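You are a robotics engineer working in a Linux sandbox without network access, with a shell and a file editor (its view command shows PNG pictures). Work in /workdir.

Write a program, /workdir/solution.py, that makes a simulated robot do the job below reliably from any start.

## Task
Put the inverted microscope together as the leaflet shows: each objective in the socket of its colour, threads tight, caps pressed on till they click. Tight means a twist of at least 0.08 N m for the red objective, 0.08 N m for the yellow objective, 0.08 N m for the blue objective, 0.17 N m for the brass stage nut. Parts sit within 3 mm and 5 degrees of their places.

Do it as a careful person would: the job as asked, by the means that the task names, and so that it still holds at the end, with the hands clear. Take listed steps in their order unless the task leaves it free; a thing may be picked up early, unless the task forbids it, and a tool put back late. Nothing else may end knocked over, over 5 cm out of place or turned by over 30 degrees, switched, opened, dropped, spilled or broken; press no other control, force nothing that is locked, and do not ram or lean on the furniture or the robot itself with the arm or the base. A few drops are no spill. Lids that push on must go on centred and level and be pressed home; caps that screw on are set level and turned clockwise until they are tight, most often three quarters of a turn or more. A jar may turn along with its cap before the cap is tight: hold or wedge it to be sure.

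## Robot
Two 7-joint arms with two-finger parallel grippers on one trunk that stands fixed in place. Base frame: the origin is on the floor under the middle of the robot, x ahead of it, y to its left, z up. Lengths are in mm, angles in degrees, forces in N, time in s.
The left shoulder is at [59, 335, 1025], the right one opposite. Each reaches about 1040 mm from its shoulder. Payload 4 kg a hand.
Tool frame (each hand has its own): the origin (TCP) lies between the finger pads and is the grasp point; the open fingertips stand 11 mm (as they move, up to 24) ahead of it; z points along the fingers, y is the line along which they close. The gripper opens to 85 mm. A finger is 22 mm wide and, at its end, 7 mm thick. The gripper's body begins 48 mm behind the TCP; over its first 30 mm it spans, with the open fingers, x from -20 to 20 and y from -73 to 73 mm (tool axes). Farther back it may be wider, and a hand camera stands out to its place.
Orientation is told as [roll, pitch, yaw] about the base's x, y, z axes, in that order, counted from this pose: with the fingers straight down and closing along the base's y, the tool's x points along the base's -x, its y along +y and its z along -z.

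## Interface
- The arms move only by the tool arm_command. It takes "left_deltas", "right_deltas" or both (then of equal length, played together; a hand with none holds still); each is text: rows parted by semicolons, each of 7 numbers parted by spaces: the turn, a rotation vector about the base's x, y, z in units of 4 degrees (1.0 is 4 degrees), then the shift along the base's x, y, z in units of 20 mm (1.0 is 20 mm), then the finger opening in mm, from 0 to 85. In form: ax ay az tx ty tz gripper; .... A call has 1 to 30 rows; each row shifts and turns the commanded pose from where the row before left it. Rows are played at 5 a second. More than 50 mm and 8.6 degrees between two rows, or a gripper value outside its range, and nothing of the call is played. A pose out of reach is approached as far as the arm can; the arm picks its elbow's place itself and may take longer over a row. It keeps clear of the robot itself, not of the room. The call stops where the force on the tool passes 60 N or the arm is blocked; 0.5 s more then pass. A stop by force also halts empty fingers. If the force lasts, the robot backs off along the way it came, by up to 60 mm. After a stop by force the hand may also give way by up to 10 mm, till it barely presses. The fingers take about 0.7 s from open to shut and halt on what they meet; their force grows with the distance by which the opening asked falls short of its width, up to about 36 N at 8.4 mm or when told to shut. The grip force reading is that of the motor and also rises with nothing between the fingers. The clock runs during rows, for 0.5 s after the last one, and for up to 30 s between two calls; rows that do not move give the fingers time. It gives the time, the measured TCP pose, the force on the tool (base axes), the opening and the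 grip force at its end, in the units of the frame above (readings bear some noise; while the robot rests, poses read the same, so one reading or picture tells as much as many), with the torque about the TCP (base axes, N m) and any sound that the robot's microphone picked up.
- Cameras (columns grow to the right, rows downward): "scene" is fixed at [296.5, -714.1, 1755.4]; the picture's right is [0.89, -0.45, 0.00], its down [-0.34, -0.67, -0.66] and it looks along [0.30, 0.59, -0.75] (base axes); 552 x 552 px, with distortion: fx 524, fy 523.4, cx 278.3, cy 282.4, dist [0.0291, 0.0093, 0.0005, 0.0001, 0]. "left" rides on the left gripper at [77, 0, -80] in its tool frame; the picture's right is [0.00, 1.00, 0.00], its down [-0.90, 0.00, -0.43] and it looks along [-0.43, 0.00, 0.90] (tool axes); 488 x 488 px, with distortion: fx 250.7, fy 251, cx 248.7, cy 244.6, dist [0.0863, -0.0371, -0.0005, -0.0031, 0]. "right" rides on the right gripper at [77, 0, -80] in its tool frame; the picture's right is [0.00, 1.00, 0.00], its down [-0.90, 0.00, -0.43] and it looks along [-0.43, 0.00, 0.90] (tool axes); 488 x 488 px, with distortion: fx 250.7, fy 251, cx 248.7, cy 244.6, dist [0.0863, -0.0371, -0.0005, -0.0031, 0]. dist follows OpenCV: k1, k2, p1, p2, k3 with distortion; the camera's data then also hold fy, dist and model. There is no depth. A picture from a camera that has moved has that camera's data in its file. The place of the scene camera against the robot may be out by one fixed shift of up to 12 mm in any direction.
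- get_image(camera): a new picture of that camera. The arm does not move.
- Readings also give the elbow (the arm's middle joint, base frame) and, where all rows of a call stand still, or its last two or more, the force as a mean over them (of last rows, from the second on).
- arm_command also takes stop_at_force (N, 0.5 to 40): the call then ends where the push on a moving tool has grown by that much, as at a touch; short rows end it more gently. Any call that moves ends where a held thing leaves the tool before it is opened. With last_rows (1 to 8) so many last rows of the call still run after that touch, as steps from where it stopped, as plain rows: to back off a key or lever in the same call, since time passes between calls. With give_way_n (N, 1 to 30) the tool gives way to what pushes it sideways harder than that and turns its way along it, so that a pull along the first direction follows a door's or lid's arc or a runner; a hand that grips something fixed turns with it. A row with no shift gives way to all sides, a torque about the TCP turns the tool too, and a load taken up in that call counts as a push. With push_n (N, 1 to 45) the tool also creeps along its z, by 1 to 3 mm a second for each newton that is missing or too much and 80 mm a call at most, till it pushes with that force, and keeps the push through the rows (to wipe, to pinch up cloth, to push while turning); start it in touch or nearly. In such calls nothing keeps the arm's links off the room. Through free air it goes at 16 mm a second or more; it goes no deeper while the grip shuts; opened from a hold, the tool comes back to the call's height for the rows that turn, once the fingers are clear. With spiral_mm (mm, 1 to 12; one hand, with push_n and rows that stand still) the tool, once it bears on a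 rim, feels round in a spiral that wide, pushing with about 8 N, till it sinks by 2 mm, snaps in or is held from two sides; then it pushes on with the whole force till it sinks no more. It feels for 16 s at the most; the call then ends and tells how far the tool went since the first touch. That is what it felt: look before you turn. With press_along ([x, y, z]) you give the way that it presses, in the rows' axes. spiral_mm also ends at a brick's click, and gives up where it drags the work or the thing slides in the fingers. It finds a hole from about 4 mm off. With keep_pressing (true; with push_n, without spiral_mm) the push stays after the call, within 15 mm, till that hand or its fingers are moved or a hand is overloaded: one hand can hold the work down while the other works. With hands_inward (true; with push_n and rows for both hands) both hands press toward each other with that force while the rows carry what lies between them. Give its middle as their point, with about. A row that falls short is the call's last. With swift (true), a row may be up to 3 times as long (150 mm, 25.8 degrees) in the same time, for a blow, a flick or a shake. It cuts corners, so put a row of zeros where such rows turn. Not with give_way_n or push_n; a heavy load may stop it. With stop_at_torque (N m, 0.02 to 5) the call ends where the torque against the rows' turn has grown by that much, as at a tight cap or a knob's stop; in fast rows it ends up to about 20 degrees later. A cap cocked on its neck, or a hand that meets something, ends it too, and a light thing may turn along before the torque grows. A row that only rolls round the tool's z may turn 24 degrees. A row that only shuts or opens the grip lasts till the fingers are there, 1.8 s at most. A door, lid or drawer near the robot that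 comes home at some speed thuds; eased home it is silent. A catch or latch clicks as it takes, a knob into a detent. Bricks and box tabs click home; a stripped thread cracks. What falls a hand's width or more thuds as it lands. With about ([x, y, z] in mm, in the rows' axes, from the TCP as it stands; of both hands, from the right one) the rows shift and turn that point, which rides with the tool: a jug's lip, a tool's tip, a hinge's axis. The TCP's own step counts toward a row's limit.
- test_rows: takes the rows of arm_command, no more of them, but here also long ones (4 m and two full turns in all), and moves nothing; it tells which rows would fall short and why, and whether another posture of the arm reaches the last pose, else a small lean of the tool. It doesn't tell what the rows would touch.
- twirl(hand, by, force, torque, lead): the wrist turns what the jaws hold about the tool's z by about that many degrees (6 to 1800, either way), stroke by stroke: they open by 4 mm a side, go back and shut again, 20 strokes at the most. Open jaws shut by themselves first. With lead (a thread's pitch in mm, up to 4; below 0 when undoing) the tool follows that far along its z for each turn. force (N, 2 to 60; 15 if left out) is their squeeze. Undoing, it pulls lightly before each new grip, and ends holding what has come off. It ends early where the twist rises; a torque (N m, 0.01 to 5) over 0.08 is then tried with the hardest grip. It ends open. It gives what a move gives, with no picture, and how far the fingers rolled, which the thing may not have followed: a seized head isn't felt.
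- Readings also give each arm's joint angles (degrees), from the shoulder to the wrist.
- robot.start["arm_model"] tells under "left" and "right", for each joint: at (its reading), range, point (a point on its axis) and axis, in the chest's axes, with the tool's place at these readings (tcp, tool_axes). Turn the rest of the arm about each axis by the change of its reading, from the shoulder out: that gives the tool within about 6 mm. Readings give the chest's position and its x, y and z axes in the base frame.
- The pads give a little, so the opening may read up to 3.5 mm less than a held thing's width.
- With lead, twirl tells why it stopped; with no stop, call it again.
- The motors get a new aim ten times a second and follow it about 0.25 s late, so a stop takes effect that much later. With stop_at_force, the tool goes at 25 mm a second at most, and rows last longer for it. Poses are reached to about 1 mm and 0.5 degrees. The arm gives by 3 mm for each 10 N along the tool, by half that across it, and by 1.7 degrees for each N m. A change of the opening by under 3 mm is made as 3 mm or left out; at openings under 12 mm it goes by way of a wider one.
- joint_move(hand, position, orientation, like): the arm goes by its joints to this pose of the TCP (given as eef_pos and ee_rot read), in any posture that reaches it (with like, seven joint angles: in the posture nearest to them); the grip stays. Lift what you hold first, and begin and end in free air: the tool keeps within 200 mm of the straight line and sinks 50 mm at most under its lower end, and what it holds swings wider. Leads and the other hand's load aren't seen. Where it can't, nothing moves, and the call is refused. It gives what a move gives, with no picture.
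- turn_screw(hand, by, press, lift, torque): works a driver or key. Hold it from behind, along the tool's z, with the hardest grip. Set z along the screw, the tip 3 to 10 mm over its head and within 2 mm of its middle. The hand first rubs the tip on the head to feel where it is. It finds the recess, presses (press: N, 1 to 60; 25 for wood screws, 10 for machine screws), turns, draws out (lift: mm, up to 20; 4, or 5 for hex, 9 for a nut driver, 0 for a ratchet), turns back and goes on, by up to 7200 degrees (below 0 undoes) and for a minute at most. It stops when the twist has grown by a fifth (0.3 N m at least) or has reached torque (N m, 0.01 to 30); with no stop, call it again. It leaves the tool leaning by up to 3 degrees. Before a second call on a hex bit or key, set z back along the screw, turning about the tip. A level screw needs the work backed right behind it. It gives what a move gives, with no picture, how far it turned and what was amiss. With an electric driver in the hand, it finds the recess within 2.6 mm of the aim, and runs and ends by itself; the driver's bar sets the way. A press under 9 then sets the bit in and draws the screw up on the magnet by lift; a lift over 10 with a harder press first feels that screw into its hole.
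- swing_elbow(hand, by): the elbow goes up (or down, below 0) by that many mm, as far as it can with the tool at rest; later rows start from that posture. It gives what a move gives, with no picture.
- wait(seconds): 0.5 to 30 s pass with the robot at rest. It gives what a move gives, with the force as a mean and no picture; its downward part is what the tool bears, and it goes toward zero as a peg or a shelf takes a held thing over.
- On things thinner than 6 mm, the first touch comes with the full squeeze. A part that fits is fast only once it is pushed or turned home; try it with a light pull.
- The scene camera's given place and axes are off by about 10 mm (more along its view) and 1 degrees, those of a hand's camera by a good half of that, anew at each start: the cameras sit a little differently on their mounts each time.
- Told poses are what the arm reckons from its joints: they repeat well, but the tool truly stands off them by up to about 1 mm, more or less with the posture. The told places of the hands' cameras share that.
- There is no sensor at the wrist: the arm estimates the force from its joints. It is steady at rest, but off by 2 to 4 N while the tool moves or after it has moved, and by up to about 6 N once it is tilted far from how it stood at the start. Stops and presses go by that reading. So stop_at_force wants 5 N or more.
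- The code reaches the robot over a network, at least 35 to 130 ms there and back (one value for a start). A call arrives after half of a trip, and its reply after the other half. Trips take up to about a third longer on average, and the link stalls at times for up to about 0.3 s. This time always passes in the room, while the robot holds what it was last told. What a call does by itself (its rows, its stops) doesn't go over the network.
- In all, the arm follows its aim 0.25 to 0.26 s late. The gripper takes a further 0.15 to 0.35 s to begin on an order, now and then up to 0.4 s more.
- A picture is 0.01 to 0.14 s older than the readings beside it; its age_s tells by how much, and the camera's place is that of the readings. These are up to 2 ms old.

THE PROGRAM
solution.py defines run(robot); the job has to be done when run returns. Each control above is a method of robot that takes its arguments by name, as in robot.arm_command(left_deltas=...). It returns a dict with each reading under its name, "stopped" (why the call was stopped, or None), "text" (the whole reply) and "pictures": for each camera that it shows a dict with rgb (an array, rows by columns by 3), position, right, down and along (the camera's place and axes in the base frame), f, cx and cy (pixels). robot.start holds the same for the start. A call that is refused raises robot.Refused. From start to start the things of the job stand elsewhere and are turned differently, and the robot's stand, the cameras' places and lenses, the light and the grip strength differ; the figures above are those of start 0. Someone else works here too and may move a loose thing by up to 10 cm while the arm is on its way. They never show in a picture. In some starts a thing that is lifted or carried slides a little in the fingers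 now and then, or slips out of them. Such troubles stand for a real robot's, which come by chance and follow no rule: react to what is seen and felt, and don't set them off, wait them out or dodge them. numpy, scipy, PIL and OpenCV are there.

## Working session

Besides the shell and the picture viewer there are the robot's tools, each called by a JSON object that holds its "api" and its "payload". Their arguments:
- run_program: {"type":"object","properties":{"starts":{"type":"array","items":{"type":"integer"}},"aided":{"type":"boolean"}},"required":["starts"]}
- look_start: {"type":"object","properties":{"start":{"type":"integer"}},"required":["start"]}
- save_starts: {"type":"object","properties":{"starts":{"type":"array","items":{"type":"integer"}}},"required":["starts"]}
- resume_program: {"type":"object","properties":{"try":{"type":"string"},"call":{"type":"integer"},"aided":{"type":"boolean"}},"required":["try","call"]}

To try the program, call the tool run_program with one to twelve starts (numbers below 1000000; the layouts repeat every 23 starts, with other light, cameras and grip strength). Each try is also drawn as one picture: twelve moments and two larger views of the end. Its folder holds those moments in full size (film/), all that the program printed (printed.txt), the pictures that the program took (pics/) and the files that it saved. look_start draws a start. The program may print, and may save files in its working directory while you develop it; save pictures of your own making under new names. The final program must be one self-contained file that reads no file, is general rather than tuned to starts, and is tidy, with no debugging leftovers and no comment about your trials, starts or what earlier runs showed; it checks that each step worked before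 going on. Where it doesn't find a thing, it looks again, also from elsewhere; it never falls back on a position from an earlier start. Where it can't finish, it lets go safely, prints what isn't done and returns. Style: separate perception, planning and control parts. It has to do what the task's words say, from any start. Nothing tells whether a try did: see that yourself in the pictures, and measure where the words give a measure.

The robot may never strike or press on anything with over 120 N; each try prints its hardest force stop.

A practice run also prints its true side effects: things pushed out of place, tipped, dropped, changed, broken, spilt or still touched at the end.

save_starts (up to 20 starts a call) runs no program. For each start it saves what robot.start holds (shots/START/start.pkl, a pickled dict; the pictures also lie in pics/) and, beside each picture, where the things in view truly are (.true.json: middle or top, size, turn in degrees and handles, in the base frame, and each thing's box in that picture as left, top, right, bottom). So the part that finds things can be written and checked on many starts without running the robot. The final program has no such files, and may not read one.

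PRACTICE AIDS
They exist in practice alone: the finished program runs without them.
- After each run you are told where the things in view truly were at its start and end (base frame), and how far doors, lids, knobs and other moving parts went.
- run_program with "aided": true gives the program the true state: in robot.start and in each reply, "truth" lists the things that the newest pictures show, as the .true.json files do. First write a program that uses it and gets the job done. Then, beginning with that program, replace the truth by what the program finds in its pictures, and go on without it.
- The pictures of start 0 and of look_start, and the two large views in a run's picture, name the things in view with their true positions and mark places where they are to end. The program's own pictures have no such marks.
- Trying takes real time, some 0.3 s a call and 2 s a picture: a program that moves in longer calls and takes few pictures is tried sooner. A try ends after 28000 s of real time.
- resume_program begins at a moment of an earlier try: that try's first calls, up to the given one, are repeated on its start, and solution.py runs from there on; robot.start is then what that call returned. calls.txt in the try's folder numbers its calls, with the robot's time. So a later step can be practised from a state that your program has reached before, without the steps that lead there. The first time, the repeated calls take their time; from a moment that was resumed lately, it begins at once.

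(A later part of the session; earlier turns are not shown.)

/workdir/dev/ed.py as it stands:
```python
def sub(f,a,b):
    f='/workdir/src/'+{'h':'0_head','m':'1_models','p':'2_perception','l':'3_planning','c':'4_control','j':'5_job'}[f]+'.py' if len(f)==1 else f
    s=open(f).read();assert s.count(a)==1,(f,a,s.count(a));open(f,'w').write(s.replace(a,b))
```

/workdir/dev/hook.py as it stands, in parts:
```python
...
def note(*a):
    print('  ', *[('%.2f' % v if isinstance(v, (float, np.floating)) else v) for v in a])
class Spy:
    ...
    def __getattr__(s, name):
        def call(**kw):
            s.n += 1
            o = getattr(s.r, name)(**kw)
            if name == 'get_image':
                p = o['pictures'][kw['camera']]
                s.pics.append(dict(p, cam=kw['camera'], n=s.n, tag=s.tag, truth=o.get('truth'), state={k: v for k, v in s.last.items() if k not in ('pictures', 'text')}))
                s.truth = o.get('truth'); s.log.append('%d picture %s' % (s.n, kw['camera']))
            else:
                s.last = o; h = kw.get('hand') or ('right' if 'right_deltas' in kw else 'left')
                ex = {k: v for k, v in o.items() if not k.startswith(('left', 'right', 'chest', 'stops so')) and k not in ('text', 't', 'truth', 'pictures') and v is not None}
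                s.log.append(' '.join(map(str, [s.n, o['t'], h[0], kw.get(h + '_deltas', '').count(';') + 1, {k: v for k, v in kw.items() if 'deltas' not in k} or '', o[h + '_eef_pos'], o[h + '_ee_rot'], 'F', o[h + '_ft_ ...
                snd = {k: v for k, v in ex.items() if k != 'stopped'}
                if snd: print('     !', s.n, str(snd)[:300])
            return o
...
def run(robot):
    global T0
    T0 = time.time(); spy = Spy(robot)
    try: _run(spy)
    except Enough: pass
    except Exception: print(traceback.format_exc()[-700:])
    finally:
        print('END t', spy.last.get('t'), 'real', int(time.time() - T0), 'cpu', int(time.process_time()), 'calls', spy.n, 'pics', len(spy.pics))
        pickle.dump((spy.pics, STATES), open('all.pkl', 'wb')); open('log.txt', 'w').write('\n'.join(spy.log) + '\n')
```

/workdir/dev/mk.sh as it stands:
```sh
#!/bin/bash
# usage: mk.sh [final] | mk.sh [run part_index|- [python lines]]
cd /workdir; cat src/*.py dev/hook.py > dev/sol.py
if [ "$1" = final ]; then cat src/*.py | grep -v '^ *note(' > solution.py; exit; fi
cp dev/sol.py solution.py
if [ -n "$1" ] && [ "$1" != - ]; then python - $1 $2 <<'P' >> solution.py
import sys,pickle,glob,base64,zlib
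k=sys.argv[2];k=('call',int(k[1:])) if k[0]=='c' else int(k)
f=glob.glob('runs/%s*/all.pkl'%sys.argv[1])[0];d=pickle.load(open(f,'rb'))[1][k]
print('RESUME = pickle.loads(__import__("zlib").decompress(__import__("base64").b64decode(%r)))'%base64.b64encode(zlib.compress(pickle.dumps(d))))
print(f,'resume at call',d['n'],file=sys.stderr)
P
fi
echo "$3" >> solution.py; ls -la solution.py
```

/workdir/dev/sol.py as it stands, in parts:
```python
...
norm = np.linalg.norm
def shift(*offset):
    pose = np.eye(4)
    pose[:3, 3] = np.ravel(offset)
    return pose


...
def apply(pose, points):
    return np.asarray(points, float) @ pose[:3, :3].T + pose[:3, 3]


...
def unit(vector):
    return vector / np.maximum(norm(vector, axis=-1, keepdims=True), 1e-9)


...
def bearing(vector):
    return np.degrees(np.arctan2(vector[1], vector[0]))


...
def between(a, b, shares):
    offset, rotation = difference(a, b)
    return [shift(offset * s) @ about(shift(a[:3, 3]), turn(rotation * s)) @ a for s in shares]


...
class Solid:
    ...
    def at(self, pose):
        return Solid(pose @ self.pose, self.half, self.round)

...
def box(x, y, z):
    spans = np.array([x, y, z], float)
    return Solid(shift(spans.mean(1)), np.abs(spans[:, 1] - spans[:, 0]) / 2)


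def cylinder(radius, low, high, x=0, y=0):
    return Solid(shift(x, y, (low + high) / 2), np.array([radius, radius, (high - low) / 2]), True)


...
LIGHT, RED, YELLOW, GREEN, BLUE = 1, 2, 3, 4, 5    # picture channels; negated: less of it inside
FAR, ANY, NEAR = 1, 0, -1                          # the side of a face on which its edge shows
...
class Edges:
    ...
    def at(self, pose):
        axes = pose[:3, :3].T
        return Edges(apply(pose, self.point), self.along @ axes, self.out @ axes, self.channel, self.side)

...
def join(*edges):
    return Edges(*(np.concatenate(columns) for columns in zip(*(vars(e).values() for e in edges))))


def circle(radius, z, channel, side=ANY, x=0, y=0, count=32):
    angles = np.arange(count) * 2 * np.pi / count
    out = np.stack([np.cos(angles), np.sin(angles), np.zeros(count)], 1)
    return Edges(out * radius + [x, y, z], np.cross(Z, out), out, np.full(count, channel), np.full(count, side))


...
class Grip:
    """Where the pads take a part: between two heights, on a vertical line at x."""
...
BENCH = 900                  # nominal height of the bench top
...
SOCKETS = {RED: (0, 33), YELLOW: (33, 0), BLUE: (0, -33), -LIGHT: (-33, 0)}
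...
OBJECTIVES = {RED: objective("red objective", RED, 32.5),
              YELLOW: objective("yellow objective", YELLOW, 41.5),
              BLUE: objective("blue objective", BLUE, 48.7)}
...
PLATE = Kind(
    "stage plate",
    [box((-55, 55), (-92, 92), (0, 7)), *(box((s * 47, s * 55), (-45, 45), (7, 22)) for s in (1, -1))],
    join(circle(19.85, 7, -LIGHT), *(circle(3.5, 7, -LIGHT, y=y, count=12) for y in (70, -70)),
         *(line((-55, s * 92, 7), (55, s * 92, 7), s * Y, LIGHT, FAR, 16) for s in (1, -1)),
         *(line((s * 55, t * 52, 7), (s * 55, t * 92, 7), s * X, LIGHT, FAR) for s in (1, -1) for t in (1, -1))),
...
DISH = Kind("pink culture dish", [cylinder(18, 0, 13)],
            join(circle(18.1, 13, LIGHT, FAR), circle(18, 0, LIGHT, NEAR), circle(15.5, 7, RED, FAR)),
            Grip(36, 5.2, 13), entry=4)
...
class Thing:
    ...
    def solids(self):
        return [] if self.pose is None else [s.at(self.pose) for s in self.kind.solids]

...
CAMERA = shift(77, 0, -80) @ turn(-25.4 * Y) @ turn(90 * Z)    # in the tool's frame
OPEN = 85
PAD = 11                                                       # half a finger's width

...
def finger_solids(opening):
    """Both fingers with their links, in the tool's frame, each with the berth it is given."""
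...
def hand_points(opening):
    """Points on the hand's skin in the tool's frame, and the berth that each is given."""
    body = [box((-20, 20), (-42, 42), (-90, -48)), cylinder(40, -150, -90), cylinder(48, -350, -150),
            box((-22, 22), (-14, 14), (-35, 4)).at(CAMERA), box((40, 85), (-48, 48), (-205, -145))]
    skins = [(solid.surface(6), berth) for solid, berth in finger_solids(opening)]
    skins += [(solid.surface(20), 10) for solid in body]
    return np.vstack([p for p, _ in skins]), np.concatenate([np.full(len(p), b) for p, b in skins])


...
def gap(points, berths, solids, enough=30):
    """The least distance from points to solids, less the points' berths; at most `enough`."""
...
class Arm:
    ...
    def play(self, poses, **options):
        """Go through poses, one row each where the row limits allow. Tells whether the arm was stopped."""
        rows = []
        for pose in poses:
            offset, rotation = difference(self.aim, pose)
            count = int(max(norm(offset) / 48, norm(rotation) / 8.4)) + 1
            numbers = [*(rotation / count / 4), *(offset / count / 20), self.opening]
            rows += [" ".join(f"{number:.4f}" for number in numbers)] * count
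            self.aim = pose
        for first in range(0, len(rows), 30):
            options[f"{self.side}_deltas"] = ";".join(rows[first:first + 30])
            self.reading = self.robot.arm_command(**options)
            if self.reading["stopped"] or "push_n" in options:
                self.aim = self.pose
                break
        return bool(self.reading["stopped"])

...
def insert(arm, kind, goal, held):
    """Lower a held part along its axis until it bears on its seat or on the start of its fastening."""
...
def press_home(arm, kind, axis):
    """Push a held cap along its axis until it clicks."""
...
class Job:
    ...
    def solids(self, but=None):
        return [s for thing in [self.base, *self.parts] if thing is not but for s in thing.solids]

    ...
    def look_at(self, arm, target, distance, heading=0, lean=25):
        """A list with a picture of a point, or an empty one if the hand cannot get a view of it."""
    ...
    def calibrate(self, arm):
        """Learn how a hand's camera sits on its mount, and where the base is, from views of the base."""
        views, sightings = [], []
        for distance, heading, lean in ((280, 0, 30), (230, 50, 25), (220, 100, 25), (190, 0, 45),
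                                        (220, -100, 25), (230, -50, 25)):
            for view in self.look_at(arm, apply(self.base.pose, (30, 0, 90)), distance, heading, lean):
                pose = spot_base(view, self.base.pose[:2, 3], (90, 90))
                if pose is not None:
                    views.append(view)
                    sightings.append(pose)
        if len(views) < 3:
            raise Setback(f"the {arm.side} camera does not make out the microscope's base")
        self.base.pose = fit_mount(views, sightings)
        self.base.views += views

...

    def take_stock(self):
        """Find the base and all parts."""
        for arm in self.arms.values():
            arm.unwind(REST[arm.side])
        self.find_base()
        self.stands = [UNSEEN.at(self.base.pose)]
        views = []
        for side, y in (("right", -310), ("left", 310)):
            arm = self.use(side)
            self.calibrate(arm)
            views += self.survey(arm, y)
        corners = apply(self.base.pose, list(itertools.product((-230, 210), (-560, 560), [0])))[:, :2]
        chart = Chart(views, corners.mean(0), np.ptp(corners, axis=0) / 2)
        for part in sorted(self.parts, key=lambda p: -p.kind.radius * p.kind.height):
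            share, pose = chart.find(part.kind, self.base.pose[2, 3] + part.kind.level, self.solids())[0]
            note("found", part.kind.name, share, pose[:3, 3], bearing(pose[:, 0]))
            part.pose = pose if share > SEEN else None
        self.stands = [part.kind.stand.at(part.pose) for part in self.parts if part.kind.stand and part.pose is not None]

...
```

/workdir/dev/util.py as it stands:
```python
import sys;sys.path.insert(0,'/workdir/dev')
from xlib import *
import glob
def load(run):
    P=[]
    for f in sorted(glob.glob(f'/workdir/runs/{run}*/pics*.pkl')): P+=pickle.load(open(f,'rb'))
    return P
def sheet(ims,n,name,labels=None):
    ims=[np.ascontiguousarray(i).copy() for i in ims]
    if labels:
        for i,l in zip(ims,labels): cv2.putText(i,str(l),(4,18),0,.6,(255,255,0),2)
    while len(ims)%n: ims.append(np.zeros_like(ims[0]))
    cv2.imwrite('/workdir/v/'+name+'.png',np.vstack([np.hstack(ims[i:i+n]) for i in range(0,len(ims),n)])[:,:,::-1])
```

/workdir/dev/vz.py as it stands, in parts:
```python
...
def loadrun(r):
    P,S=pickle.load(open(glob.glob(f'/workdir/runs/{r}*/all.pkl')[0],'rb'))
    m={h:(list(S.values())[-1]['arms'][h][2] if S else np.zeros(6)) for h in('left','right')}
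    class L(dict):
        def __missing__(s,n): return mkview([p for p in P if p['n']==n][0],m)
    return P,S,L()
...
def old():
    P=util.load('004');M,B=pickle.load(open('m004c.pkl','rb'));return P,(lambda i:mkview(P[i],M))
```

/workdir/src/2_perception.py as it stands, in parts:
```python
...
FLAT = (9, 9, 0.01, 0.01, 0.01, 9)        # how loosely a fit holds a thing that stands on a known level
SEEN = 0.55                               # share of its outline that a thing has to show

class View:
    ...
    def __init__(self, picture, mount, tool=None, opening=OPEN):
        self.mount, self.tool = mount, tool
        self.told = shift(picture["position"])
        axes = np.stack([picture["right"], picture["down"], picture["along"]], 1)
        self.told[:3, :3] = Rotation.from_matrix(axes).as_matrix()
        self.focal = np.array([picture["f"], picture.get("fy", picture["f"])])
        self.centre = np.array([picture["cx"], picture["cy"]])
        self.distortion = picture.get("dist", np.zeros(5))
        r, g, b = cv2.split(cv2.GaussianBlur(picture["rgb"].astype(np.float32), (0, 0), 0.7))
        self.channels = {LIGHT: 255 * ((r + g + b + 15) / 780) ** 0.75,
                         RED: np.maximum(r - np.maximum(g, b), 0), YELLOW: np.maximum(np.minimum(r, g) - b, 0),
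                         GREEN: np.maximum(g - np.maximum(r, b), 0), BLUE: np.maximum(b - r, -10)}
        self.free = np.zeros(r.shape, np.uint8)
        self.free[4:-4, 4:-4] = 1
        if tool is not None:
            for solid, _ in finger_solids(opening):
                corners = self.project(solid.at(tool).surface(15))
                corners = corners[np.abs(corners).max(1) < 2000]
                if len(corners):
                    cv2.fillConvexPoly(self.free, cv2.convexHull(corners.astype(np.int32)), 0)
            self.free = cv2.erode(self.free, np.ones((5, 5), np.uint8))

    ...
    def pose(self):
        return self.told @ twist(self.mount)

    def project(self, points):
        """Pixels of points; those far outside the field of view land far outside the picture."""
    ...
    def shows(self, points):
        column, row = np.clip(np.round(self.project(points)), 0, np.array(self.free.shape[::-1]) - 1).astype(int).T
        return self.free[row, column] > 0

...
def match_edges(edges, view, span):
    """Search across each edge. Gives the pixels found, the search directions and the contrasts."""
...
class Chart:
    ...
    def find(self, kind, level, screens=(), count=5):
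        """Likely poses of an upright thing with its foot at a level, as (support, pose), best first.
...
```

View /workdir/v/a.png

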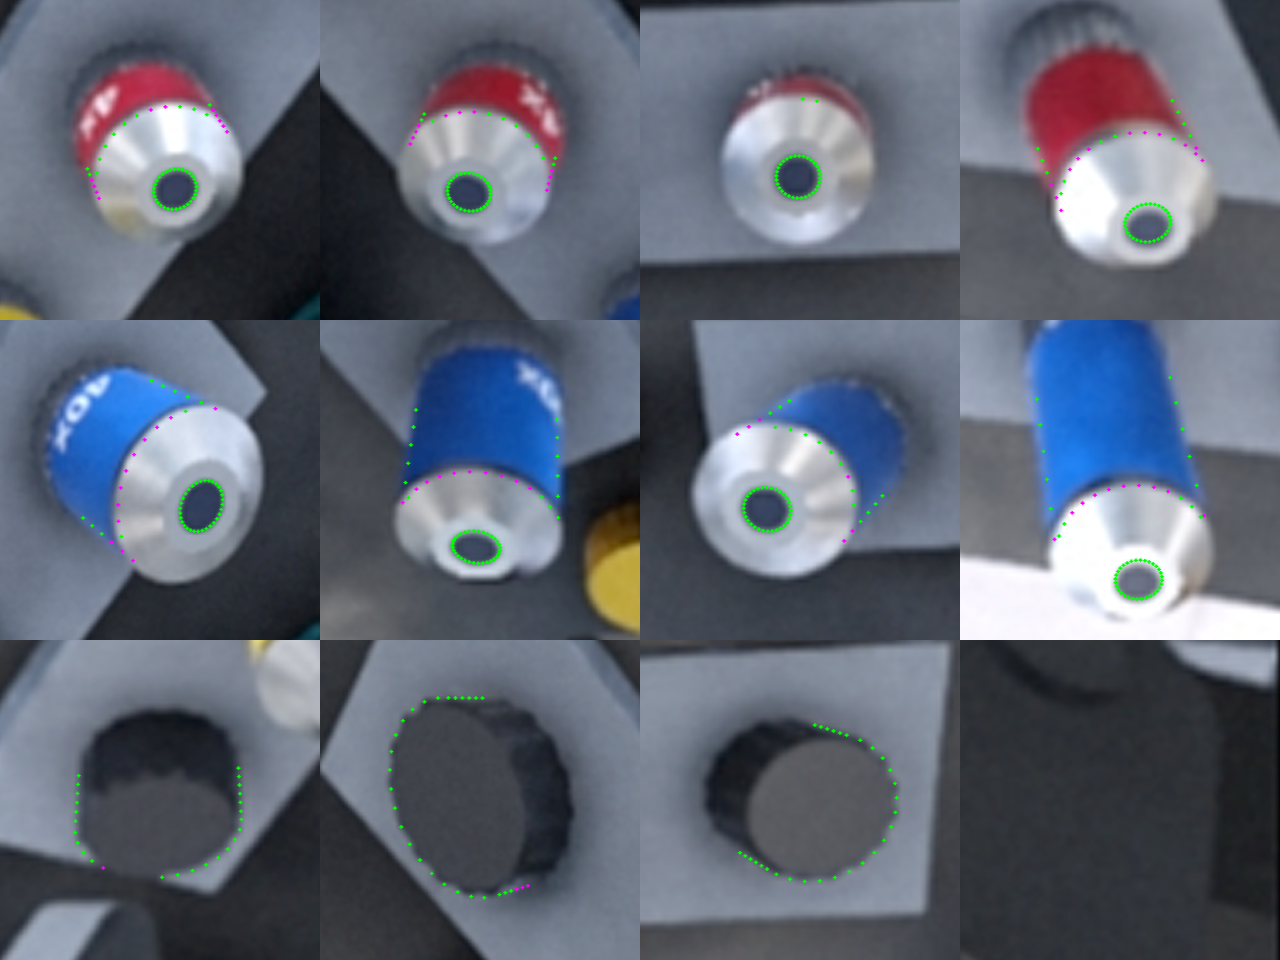

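```bash
cd /workdir/dev; cat >> vz.py <<'E'
def tune(edge_fn,x0,poses,views,span=3):
    """fit free numbers of an edge model; poses: one per view"""
    x=np.array(x0,float)
    for sp in (span,2,2,1.5):
        M=[]
        for p,v in zip(poses,views):
            E=edge_fn(*x).at(p);away=(unit(E.point-v.pose[:3,3])*E.out).sum(1)
            ok=v.shows(E.point)&np.choose(E.side+1,[away<-.2,True,away>.02]);f,a,g=match_edges(E,v,sp);M.append((p,v,f,a,ok&(g>4)))
        res=lambda x:np.concatenate([((v.project(edge_fn(*x).at(p).point)-f)*a).sum(1)[ok] for p,v,f,a,ok in M])
        x=least_squares(res,x,loss='cauchy',f_scale=.5).x
    print('tune',x,len(res(x)),np.median(np.abs(res(x))).round(2));return x
E
cat > t6.py <<'E'
from vz import *
P,V=old();vs=[V(i) for i in range(9,17)]
for col,c in((RED,(570.7,271.2)),(YELLOW,(566.3,221.5)),(BLUE,(575.3,321))):
    k=OBJECTIVES[col];x=tune(lambda x,y,z,r:circle(r,z,-LIGHT,ANY,x,y),[0,0,k.height,3.25],[shift(*c,906.5)]*8,vs);p=shift(*(c+x[:2]),906.5)
    tune(lambda z,r:circle(r,z,-col,NEAR),[k.height-6,11],[p]*8,vs);tune(lambda z,r:circle(r,z,col,NEAR),[14,11],[p]*8,vs);tune(lambda z,r:circle(r,z,LIGHT,FAR),[k.height-4,11],[p]*8,vs)
x=tune(lambda x,y,z,r:circle(r,z,-LIGHT,FAR,x,y),[0,0,19,11.4],[shift(561.5,172.1,906.5)]*8,vs)
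tune(lambda z,r:circle(r,z,-LIGHT,NEAR,*x[:2]),[6,11.4],[shift(561.5,172.1,906.5)]*8,vs)
E
python t6.py
```

```text
tune [ 0.22  0.06 32.92  3.15] 256 0.12
tune [28.13 11.84] 26 0.11
tune [14.02 11.54] 23 0.17
tune [28.78 11.43] 147 0.16
tune [-0.12  0.11 41.9   3.16] 256 0.14
tune [35.76 11.22] 47 0.21
tune [14.11 11.62] 45 0.18
tune [38.13 11.42] 125 0.23
tune [ 0.36 -0.1  48.89  3.2 ] 256 0.14
tune [43.22 11.49] 62 0.14
tune [14.11 11.56] 54 0.29
tune [44.63 11.54] 138 0.17
tune [-0.03 -0.29 18.21 11.43] 131 0.27
tune [ 4.72 11.12] 74 0.15
```

```bash
cd /workdir && python - <<'E'
import sys;sys.path.insert(0,'dev')
from ed import sub
sub('m','''        join(circle(3.25, height, -LIGHT, count=32), circle(11, height - 4, -colour, NEAR)),
        Grip(22.5, height - 17, height - 4), walls=((cylinder(11, 16, height - 4), colour),),''','''        join(circle(3.2, height, -LIGHT), circle(11.5, height - 5.7, -colour, NEAR), circle(11.55, 14.1, colour, NEAR)),
        Grip(23, height - 17, height - 4), walls=((cylinder(11.5, 14, height - 6), colour),),''')
sub('m','cylinder(11, 15, height)','cylinder(11.5, 15, height)')
sub('m','RED, 32.5','RED, 32.8');sub('m','YELLOW, 41.5','YELLOW, 41.8');sub('m','BLUE, 48.7','BLUE, 48.8')
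sub('m','''[cylinder(7.5, 0, 6), cylinder(11.5, 6, 19.5)],
               circle(11.4, 19, -LIGHT, FAR), Grip(22.5, 8.5, 19),
               walls=((cylinder(11.4, 7, 19), -LIGHT),), entry=6,''','''[cylinder(7.5, 0, 4), cylinder(11.4, 4, 19)],
               join(circle(11.3, 19, -LIGHT, FAR), circle(11.2, 4.7, -LIGHT, NEAR)), Grip(22.5, 7.5, 19),
               walls=((cylinder(11.3, 5, 19), -LIGHT),), entry=4,''')
sub('m','*SOCKETS[-LIGHT], 70','*SOCKETS[-LIGHT], 72')
E
dev/mk.sh - - "LAST=4"
```

```text
-rw-r--r-- 1 agent agent 59626 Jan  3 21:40 solution.py
```

{"api": "run_program", "payload": {"starts": [1], "aided": true}}

```text
start 1: the program ran to its end; ended at 123 s after 48 calls; force stops 0; side effects: inv blank is still touched; picture: runs/008_start1/film.png
truly, at the start (base frame, mm): stage plate middle [641.0, 333.0, 925.0], turned -83.0 degrees; blue dish ring middle [716.0, 532.0, 908.0], turned -118.0 degrees; pink culture dish middle [777.0, 430.0, 906.0], turned -116.0 degrees; binocular head middle [541.0, -64.0, 941.0], turned -71.0 degrees; eyepiece middle [587.0, -219.0, 926.0], turned -67.0 degrees; eyepiece middle [651.0, -292.0, 926.0], turned -88.0 degrees; lamp pillar middle [795.0, -86.0, 994.0], turned -59.0 degrees; condenser middle [670.0, -207.0, 928.0], turned -92.0 degrees; green filter middle [589.0, -276.0, 906.0], turned -92.0 degrees; red objective middle [505.0, 323.0, 923.0], turned -86.0 degrees; yellow objective middle [509.0, 273.0, 927.0], turned -86.0 degrees; blue objective middle [501.0, 373.0, 931.0], turned -86.0 degrees; black socket stopper middle [512.0, 224.0, 916.0], turned -86.0 degrees; brass stage nut middle [526.0, 535.0, 908.0], turned -106.0 degrees; brass stage nut middle [485.0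, 490.0, 908.0], turned -87.0 degrees; grey eyecup middle [535.0, -277.0, 908.0], turned -105.0 degrees
truly, at the end (base frame, mm): stage plate middle [641.0, 333.0, 925.0], turned -83.0 degrees; blue dish ring middle [716.0, 532.0, 908.0], turned -118.0 degrees; pink culture dish middle [777.0, 430.0, 906.0], turned -116.0 degrees; binocular head middle [541.0, -64.0, 941.0], turned -71.0 degrees; eyepiece middle [587.0, -219.0, 926.0], turned -67.0 degrees; eyepiece middle [651.0, -292.0, 926.0], turned -88.0 degrees; lamp pillar middle [795.0, -86.0, 994.0], turned -59.0 degrees; condenser middle [670.0, -207.0, 928.0], turned -92.0 degrees; green filter middle [589.0, -276.0, 906.0], turned -92.0 degrees; red objective middle [505.0, 323.0, 923.0], turned -86.0 degrees; yellow objective middle [509.0, 273.0, 927.0], turned -86.0 degrees; blue objective middle [501.0, 373.0, 931.0], turned -86.0 degrees; black socket stopper middle [616.0, 96.0, 996.0], turned -106.0 degrees; brass stage nut middle [526.0, 535.0, 908.0], turned -106.0 degrees; brass stage nut middle [485.0, 490.0, 908.0], turned -87.0 degrees; grey eyecup middle [535.0, -277.0, 908.0], turned -105.0 degrees
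8 ] 0.97
   spot 1.00 [654.77  89.77 900.78] -0.05
   spot 1.00 [657.81  94.   901.41] 0.04
   spot 1.00 [657.33  98.77 900.05] 0.30
   spot 0.97 [647.1   92.68 895.79] 0.17
   spot 1.00 [650.1   88.89 897.89] 0.20
   found lamp pillar 0.60 [847.75 -59.73 904.  ] 30.10
   found binocular head 0.65 [557.9  -58.33 900.  ] 17.24
   found stage plate 0.51 [644.27 331.52 914.2 ] 8.83
   found condenser 0.59 [ 669.45 -208.9   900.  ] 0.00
   found lamp house 0.53 [ 725.76 -293.65  900.  ] -0.00
   found eyepiece 0.57 [ 586.54 -218.53  900.  ] 0.01
   found eyepiece 0.56 [ 648.1  -293.43  900.  ] 0.01
   found blue objective 0.69 [501.67 370.34 906.5 ] 0.00
   found yellow objective 0.58 [513.04 268.36 906.5 ] 0.00
   found blue dish ring 0.53 [712.67 534.49 900.  ] 0.01
   found red objective 0.49 [519.27 328.21 906.5 ] -0.00
   found grey eyecup 0.62 [ 533.17 -274.11  900.  ] 0.00
   found grey eyecup 0.57 [ 557.43 -373.93  900.  ] 0.00
   found pink culture dish 0.55 [776.65 433.84 900.  ] -0.00
   found black socket stopper 0.64 [517.17 220.58 906.5 ] 0.00
   found green filter 0.59 [ 586.62 -275.2   900.  ] -0.01
   found brass stage nut 0.64 [484.11 484.39 900.  ] 0.00
   found brass stage nut 0.58 [523.91 530.95 900.  ] -0.00
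   found red cap 0.62 [ 569.25 -160.17  900.  ] 0.00
mounts [array([-2.15,  0.74, -0.17, -0.75,  0.06, -2.19]), array([-5.22, -1.79,  5.68,  0.11, -0.06,  1.71])] [651.39  93.46 900.  ] 2.2682714432893443
== 0 black socket stopper call 36 t 71.8 real 106
   plan right 10.00 60.00 42.27 0
   close look 1.00 [512.24 224.14 906.5 ] 0.01
   width 22.40 22.50
   held [0.17 0.26 0.54] [ 0.28 -0.    0.09] 1.00
   in hand 0.47 [-0.49 -0.02  0.75] [ 0.   -0.08  0.  ] [ 0.69  0.01 -0.48] [-0.    0.23 -0.  ] 0.54

  File "solution.py", line 1243, in run
    try: _run(spy)
         ~~~~^^^^^
  File "solution.py", line 1175, in run
    Job(robot).assemble()
    ~~~~~~~~~~~~~~~~~~~^^
  File "solution.py", line 1170, in assemble
    self.install(part)
    ~~~~~~~~~~~~^^^^^^
  File "solution.py", line 1230, in install
    _install(job, part)
    ~~~~~~~~^^^^^^^^^^^
  File "solution.py", line 1154, in install
    held = self.carry(arm, part, part.place @ spin, held, view)
  File "solution.py", line 1125, in carry
    parent.pose = fit(parent.kind, parent.pose, [view], NUDGE, (4, 2, 2), self.solids(parent))
                                                        ^^^^^
NameError: name 'NUDGE' is not defined

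END t 123.1 real 149 cpu 50 calls 48 pics 20
```

```bash
cd /workdir && head -14 runs/008*/printed.txt; cut -c1-170 runs/008*/log.txt | grep -v picture | head -22; cd dev; cat > t6.py <<'E'
from vz import *
P,S,V=loadrun('008')
sheet([cv2.resize(p['rgb'],(300,300)) for p in P],5,'a',[p['n'] for p in P])
E
python t6.py
```

```text
   spot 1.00 [655.02 109.04 902.94] -0.26
   spot 1.00 [651.18  89.15 905.56] 1.03
   spot 0.99 [652.64  92.71 906.67] 0.80
   spot 0.99 [651.22  95.59 907.32] 0.86
   spot 1.00 [646.14  90.7  903.64] 0.91
   spot 1.00 [648.68  88.98 903.8 ] 0.97
   spot 1.00 [654.77  89.77 900.78] -0.05
   spot 1.00 [657.81  94.   901.41] 0.04
   spot 1.00 [657.33  98.77 900.05] 0.30
   spot 0.97 [647.1   92.68 895.79] 0.17
   spot 1.00 [650.1   88.89 897.89] 0.20
   found lamp pillar 0.60 [847.75 -59.73 904.  ] 30.10
   found binocular head 0.65 [557.9  -58.33 900.  ] 17.24
   found stage plate 0.51 [644.27 331.52 914.2 ] 8.83
1 7.4 l 1 {'hand': 'left','position': [450.0,480.0,1200.0],'orientation': [0.0,14.999999999999996,-165.0],'like': [0,5,0,70,0,80,0]} [450.2,480.3,1200.1] [0.0,14.9,-164.9
2 15.2 r 1 {'hand': 'right','position': [450.0,-480.0,1200.0],'orientation': [1.2722218725854067e-14,14.999999999999996,165.00000000000003],'like': [0,5,0,70,0,80,0]} [45
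4 20.7 r 20  [611.4,56.0,1162.2] [-0.3,30.1,-145.0] F [0.2,-0.1,0.4] T [0.18,0.19,0.02] w 85.3 0.1 q [29,29,-10,53,6,67,-3] 
6 23.3 r 9  [613.4,68.0,1186.2] [19.3,15.8,-92.0] F [1.2,-0.6,-0.8] T [0.13,0.28,0.04] w 85.3 0.0 q [30,38,-18,31,14,86,45] 
8 26.0 r 9  [612.6,65.1,1172.0] [24.7,-4.3,-45.7] F [2.4,1.9,0.8] T [-0.21,0.44,0.04] w 85.3 0.1 q [27,37,-25,37,19,81,92] 
10 32.9 r 30  [621.7,53.7,1172.1] [-24.6,-4.0,115.9] F [0.8,-0.7,1.1] T [0.14,0.3,-0.02] w 85.3 0.0 q [36,36,6,37,-5,81,-97] 
12 35.6 r 9  [622.2,54.2,1186.3] [-19.5,15.6,162.8] F [1.0,1.4,-0.3] T [0.05,0.38,0.04] w 85.3 0.2 q [33,37,0,32,0,85,-48] 
14 38.9 r 12  [506.7,-232.3,1126.1] [0.1,25.0,-167.1] F [1.0,1.4,-1.2] T [0.22,0.23,-0.04] w 85.3 0.1 q [11,2,0,95,0,58,0] 
16 40.9 r 6  [535.0,-156.9,1200.4] [16.5,31.1,-132.1] F [1.2,-1.1,-0.1] T [0.17,0.27,-0.08] w 85.3 0.1 q [15,2,-5,86,2,56,21] 
18 43.8 r 11  [567.0,-337.3,1200.5] [-16.4,31.1,153.3] F [0.3,1.0,-0.8] T [-0.09,0.19,0.1] w 85.3 0.0 q [3,2,7,86,-4,57,-17] 
20 46.1 r 8  [449.8,-479.9,1200.2] [0.0,15.0,165.3] F [0.0,0.4,0.0] T [0.23,0.1,-0.04] w 85.3 0.1 q [-7,3,16,76,-3,85,9] 
21 49.5 l 14  [595.3,127.8,1158.5] [0.0,30.1,158.8] F [-1.2,1.5,0.8] T [-0.16,-0.06,-0.15] w 85.3 0.1 q [14,14,-7,76,2,58,-1] 
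23 52.1 l 9  [606.9,132.4,1182.4] [19.7,15.5,-148.3] F [0.2,0.2,-0.2] T [-0.03,0.08,-0.14] w 85.3 0.1 q [19,19,1,63,-1,72,-47] 
25 54.8 l 9  [604.6,131.4,1168.4] [24.7,-3.9,-102.0] F [-0.5,0.0,-0.1] T [0.02,-0.08,-0.01] w 85.3 0.1 q [26,18,9,66,-4,69,-95] 
27 61.7 l 30  [599.2,119.4,1168.4] [-24.6,-4.0,59.6] F [-0.2,0.0,1.1] T [0.06,0.05,0.0] w 85.3 0.1 q [5,20,-26,65,12,70,92] 
29 64.3 l 9  [600.5,117.5,1183.4] [-19.5,15.9,106.1] F [0.3,0.2,0.0] T [-0.06,0.03,-0.18] w 85.3 0.0 q [11,20,-16,62,7,72,44] 
31 67.8 l 13  [516.0,392.9,1125.9] [-0.2,25.0,-172.8] F [0.2,-1.0,-0.1] T [0.16,-0.09,0.05] w 85.3 0.1 q [-6,2,1,94,0,57,1] 
33 69.7 l 5  [565.9,352.7,1200.4] [16.7,31.2,-150.8] F [-0.1,1.4,-0.8] T [-0.25,-0.03,-0.27] w 85.3 0.1 q [-4,2,0,86,-3,56,-18] 
35 71.8 l 7  [554.7,444.5,1200.7] [-16.7,31.2,165.5] F [-0.3,-0.2,-1.0] T [0.13,-0.17,0.11] w 85.3 0.0 q [-8,2,3,86,2,56,21] 
== 0 black socket stopper
37 103.6 l 6  [450.3,480.1,1201.0] [0.0,15.2,-165.1] F [0.0,0.8,-0.9] T [0.05,-0.12,-0.02] w 85.3 0.0 q [-14,3,9,76,-2,85,8] 
38 110.9 r 30  [511.5,213.1,997.9] [-0.2,9.9,-120.0] F [0.4,0.4,0.4] T [0.01,0.26,-0.15] w 38.7 0.1 q [45,55,-15,29,11,86,6] 
```

View /workdir/v/a.png

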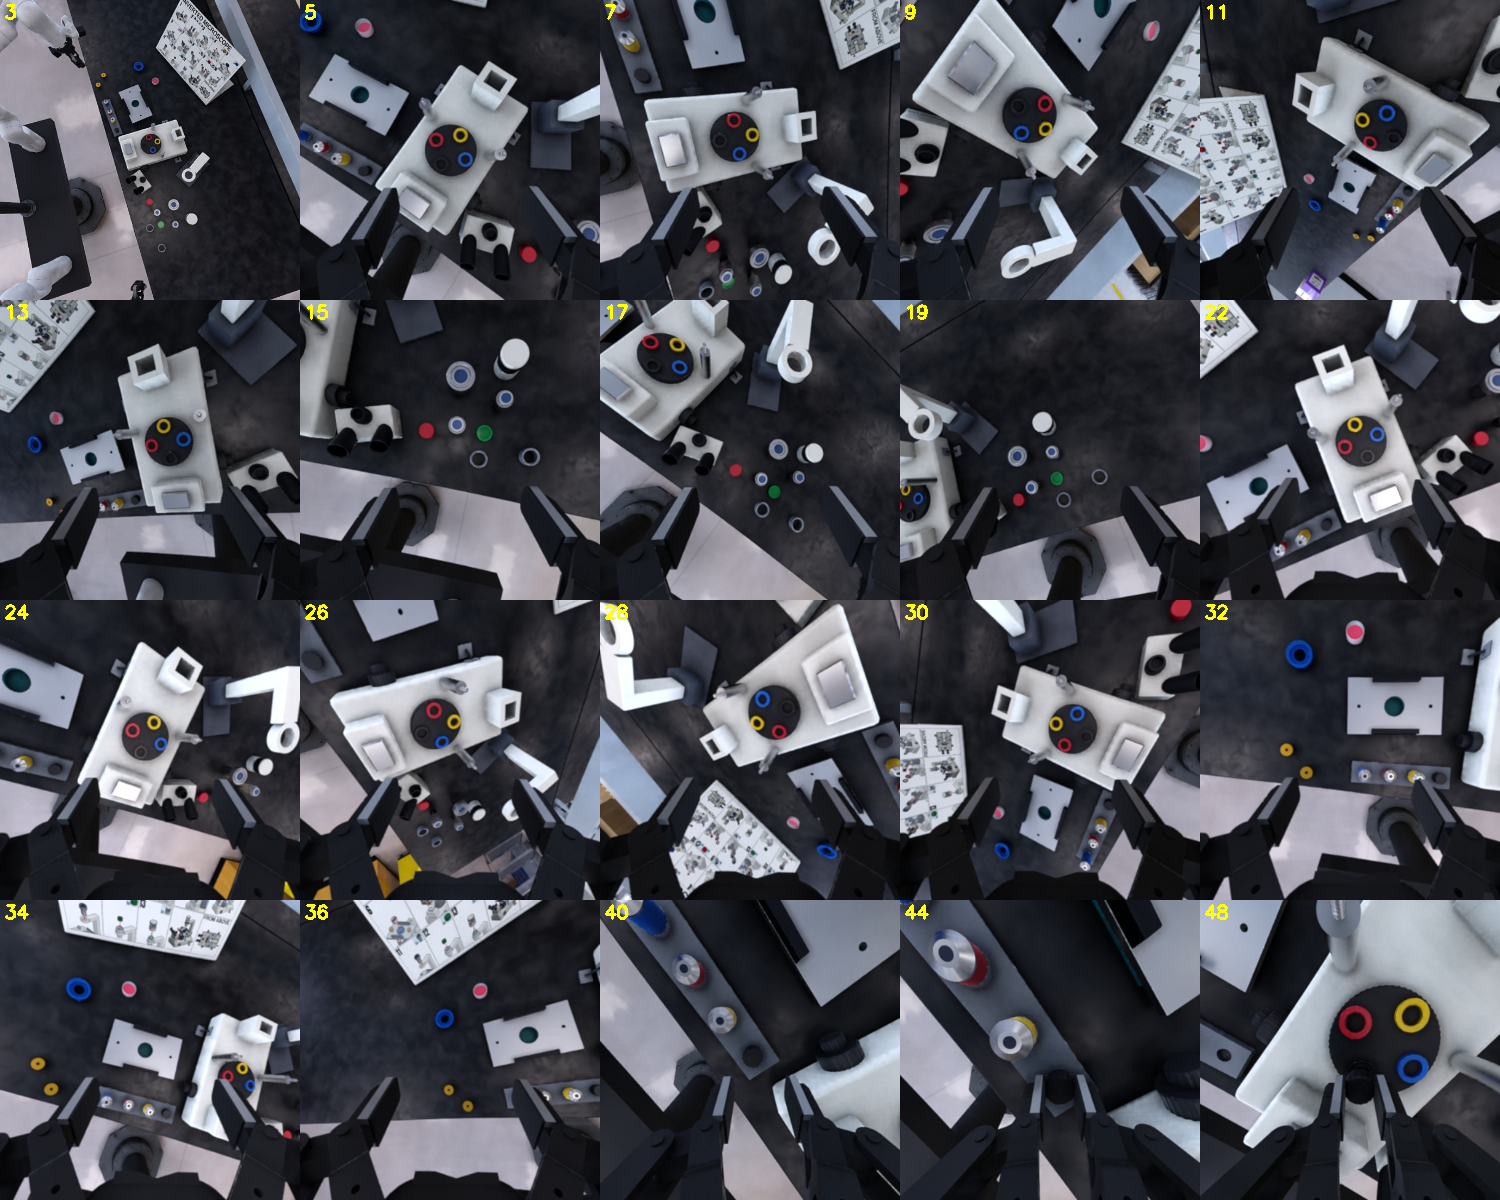

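```bash
cd /workdir && python - <<'E'
import sys;sys.path.insert(0,'dev')
from ed import sub
sub('p','SEEN = 0.55 ','NUDGE = (0.15, 0.15, 0.01, 0.01, 0.01, 0.05)    # and one whose pose is known well already\nSEEN = 0.55 ')
sub('j','''        for distance, heading, lean in ((280, 0, 30), (230, 50, 25), (220, 100, 25), (190, 0, 45),
                                        (220, -100, 25), (230, -50, 25)):
            for view in self.look_at(arm, apply(self.base.pose, (30, 0, 90)), distance, heading, lean):''','''        for x, y, heading, lean in ((20, 0, 100, 25), (-10, -100, 45, 30), (-40, 0, 0, 45),
                                    (-10, 100, -45, 30), (20, 0, -100, 25), (60, 0, 0, 20)):
            for view in self.look_at(arm, apply(self.base.pose, (x, y, 90)), 260, heading, lean):''')
sub('p','''            for solid, _ in finger_solids(opening):
''','''            for solid in [PALM, *(solid for solid, _ in finger_solids(opening))]:
''')
sub('m','''    body = [box((-20, 20), (-42, 42), (-90, -48)), cyl''','''    body = [PALM, cyl''')
sub('m','''OPEN = 85
''','''PALM = box((-20, 20), (-42, 42), (-90, -48))
OPEN = 85
''')
sub('dev/hook.py','traceback.format_exc()[-700:]','"\\n".join(l for l in traceback.format_exc().split("\\n") if "^^" not in l)[-420:]')
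sub('dev/hook.py',"if 'deltas' not in k} or ''","if 'deltas' not in k and k not in ('position', 'orientation', 'like', 'press_along')} or ''")
E
dev/mk.sh - - "LAST=4"
```

```text
-rw-r--r-- 1 agent agent 59880 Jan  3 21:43 solution.py
```

{"api": "run_program", "payload": {"starts": [1], "aided": true}}

```text
start 1: the program ran to its end; ended at 141 s after 61 calls; force stops 0; side effects: none; picture: runs/009_start1/film.png
truly, at the start (base frame, mm): stage plate middle [641.0, 333.0, 925.0], turned -83.0 degrees; blue dish ring middle [716.0, 532.0, 908.0], turned -118.0 degrees; pink culture dish middle [777.0, 430.0, 906.0], turned -116.0 degrees; binocular head middle [541.0, -64.0, 941.0], turned -71.0 degrees; eyepiece middle [587.0, -219.0, 926.0], turned -67.0 degrees; eyepiece middle [651.0, -292.0, 926.0], turned -88.0 degrees; lamp pillar middle [795.0, -86.0, 994.0], turned -59.0 degrees; condenser middle [670.0, -207.0, 928.0], turned -92.0 degrees; green filter middle [589.0, -276.0, 906.0], turned -92.0 degrees; red objective middle [505.0, 323.0, 923.0], turned -86.0 degrees; yellow objective middle [509.0, 273.0, 927.0], turned -86.0 degrees; blue objective middle [501.0, 373.0, 931.0], turned -86.0 degrees; black socket stopper middle [512.0, 224.0, 916.0], turned -86.0 degrees; brass stage nut middle [526.0, 535.0, 908.0], turned -106.0 degrees; brass stage nut middle [485.0, 490.0, 908.0], turned -87.0 degrees; grey eyecup middle [535.0, -277.0, 908.0], turned -105.0 degrees
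truly, at the end (base frame, mm): stage plate middle [641.0, 333.0, 925.0], turned -83.0 degrees; blue dish ring middle [716.0, 532.0, 908.0], turned -118.0 degrees; pink culture dish middle [777.0, 430.0, 906.0], turned -116.0 degrees; binocular head middle [541.0, -64.0, 941.0], turned -71.0 degrees; eyepiece middle [587.0, -219.0, 926.0], turned -67.0 degrees; eyepiece middle [651.0, -292.0, 926.0], turned -88.0 degrees; lamp pillar middle [795.0, -86.0, 994.0], turned -59.0 degrees; condenser middle [670.0, -207.0, 928.0], turned -92.0 degrees; green filter middle [589.0, -276.0, 906.0], turned -92.0 degrees; red objective middle [505.0, 323.0, 923.0], turned -86.0 degrees; yellow objective middle [509.0, 273.0, 927.0], turned -86.0 degrees; blue objective middle [501.0, 373.0, 931.0], turned -86.0 degrees; black socket stopper middle [618.0, 94.0, 984.0], turned -115.0 degrees; brass stage nut middle [526.0, 535.0, 908.0], turned -106.0 degrees; brass stage nut middle [485.0, 490.0, 908.0], turned -87.0 degrees; grey eyecup middle [535.0, -277.0, 908.0], turned -105.0 degrees
nocular head 0.87 [554.86 -59.03 900.01] 18.54
   found stage plate 0.87 [642.   332.73 914.21] 7.19
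   found condenser 0.97 [ 669.89 -207.23  900.01] 0.01
   found lamp house 0.79 [ 730.37 -291.96  900.01] -0.03
   found eyepiece 1.00 [ 650.38 -292.33  900.01] 0.01
   found eyepiece 1.00 [ 586.88 -218.64  900.01] 0.02
   found blue objective 1.00 [501.19 373.49 906.51] 0.00
   found yellow objective 0.79 [509.06 273.36 906.51] 0.00
   found blue dish ring 1.00 [716.78 533.48 900.01] 0.01
   found red objective 0.62 [489.45 484.77 906.51] 0.00
   found grey eyecup 0.98 [ 561.09 -375.7   900.01] -0.01
   found grey eyecup 0.97 [ 534.51 -276.14  900.01] -0.01
   found pink culture dish 1.00 [777.17 430.61 900.01] -0.01
   found black socket stopper 1.00 [512.84 223.71 906.51] 0.00
   found green filter 1.00 [ 588.16 -275.77  900.01] -0.02
   found brass stage nut 0.93 [525.49 535.48 900.01] -0.01
   found brass stage nut 0.24 [518.16 548.74 900.01] -0.00
   found red cap 1.00 [ 568.   -161.11  900.01] 0.00
mounts [array([ 0.86, -0.46, -1.23, -0.97, -0.79, -0.84]), array([-5.77, -1.86,  5.4 ,  0.06,  0.29,  0.38])] [651.39  94.54 900.01] 0.6967943713559942
== 0 black socket stopper call 40 t 71.7 real 112
   plan right 10.00 70.00 40.70 0
   close look 1.00 [512.87 223.67 906.51] 0.01
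   width 22.90 22.50
   held [-0.37  0.49  0.23] [ 0.2   0.2  -0.01] 0.97
   in hand 1.10 [-0.43  0.03  0.46] [-0.   -0.29 -0.  ] [ 0.72 -0.03 -0.02] [0.   0.27 0.  ] 0.50
   parent nudged [0.49 0.13 0.  ] [-0.  0. -0.]
     ! 55 {'stopped in row 5 (right hand)': "the force on the tool changed by as much as was asked; the commanded pose now lies on the row's line, as far along as the tool got"}
   insert 1.73
   off [0.56 0.04 1.72] [-0.01  0.17  0.09]
   inspect 0.35 [-0.1  -1.75  0.  ] [ 0. -0. -0.]
   TRUTH [618.0, 94.0, 984.0] [974.0, 993.0] tilt 0 yaw -115.0 mine [618.27  92.24 981.51] 972.0
== 1 red objective call 58 t 130.2 real 164
   plan left 10.00 20.00 90.74 110
   close look 0.18 [488.06 490.25 906.51] -0.00
lution.py", line 1177, in run
    Job(robot).assemble()
  File "solution.py", line 1172, in assemble
    self.install(part)
  File "solution.py", line 1232, in install
    _install(job, part)
  File "solution.py", line 1155, in install
    held, view = self.pick(arm, part, pick)
  File "solution.py", line 1098, in pick
    raise Setback("it is no longer where it was")
<run_path>.Setback: it is no longer where it was

END t 141.3 real 177 cpu 58 calls 61 pics 24
```

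```bash
cd /workdir/dev && cat > t3.py <<'E'
from fit0 import *
P=load('003')
sheet([cv2.resize(P[i]['rgb'][100:360,110:390],(560,520),interpolation=cv2.INTER_CUBIC) for i in (2,4,7,12,13,14)],3,'a')
E
python t3.py
```

```text
(no output)
```

View /workdir/v/a.png

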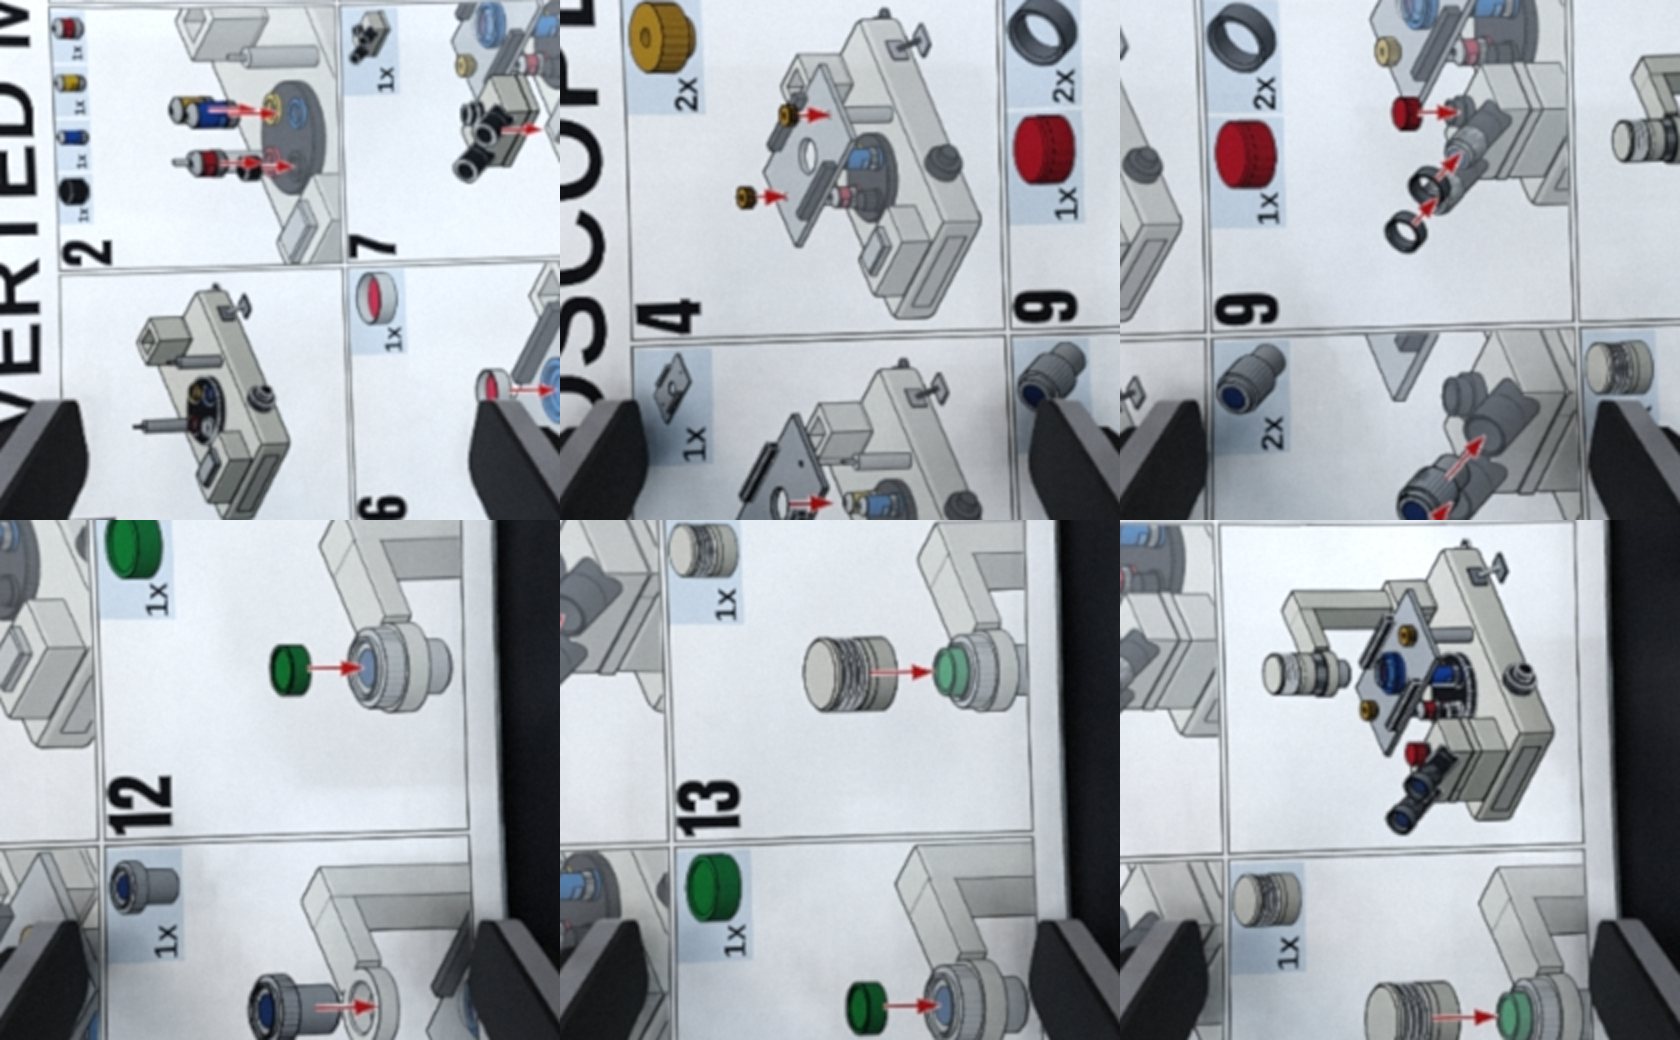

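```bash
cd /workdir && python - <<'E'
import sys;sys.path.insert(0,'dev')
from ed import sub
sub('p','''RED: np.maximum(r - np.maximum(g, b), 0), YELLOW:''','''RED: np.maximum(r - g - 2 * np.maximum(g - b, 0), 0), YELLOW:''')
sub('j','''        for part in sorted(self.parts, key=lambda p: -p.kind.radius * p.kind.height):
            share, pose = chart.find(part.kind, self.base.pose[2, 3] + part.kind.level, self.solids())[0]
            note("found", part.kind.name, share, pose[:3, 3], bearing(pose[:, 0]))
            part.pose = pose if share > SEEN else None
''','''        self.recognise(chart)
''')
sub('j','''    def take_stock(self):''','''    def recognise(self, chart):
        """Give poses to the parts that lack one, the surest matches first."""
        for bar in (0.75, SEEN):
            kinds = {part.kind: None for part in self.parts if part.pose is None}
            matches = [(share, pose, kind) for kind in kinds
                       for share, pose in chart.find(kind, BENCH + kind.level, self.solids()) if share > bar]
            for share, pose, kind in sorted(matches, key=lambda match: -match[0]):
                part = next((p for p in self.parts if p.kind is kind and p.pose is None), None)
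                if part and gap(apply(pose, [(0, 0, kind.height / 2)]), np.zeros(1), self.solids()) > 6:
                    part.pose = pose
                    note("found", kind.name, share, pose[:3, 3], bearing(pose[:, 0]))

    def take_stock(self):''')
sub('c','''        rows = []
        for pose in poses:''','''        rows, path = [], [self.aim]
        for pose in poses:''')
sub('c','''            self.aim = pose
        for first''','''            path += between(self.aim, pose, np.linspace(0.1, 1, 10))
            self.aim = pose
        for first''')
sub('c','''                self.aim = self.pose
                break
''','''                marks = apply(self.pose, 50 * np.eye(3))
                on_path = min(path, key=lambda pose: norm(apply(pose, 50 * np.eye(3)) - marks))
                self.aim = on_path if "row's line" in self.reading["text"] else self.pose
                break
''')
sub('m','*SOCKETS[-LIGHT], 72','*SOCKETS[-LIGHT], 73.7')
sub('dev/hook.py',"if k != 'stopped'}","if k != 'stopped' and 'as much as was asked' not in str(v)}")
E
cat >> dev/hook.py <<'E'
def press_all():
    global insert
    _ins = insert
    def insert(arm, kind, goal, held):
        r = _ins(arm, kind, goal, held)
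        if kind.fastening == 'set' and kind not in (DISH, PLATE): press_home(arm, kind, goal[:3, 2])
        return r
E
dev/mk.sh - - "press_all()"
```

```text
-rw-r--r-- 1 agent agent 60988 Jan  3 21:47 solution.py
```

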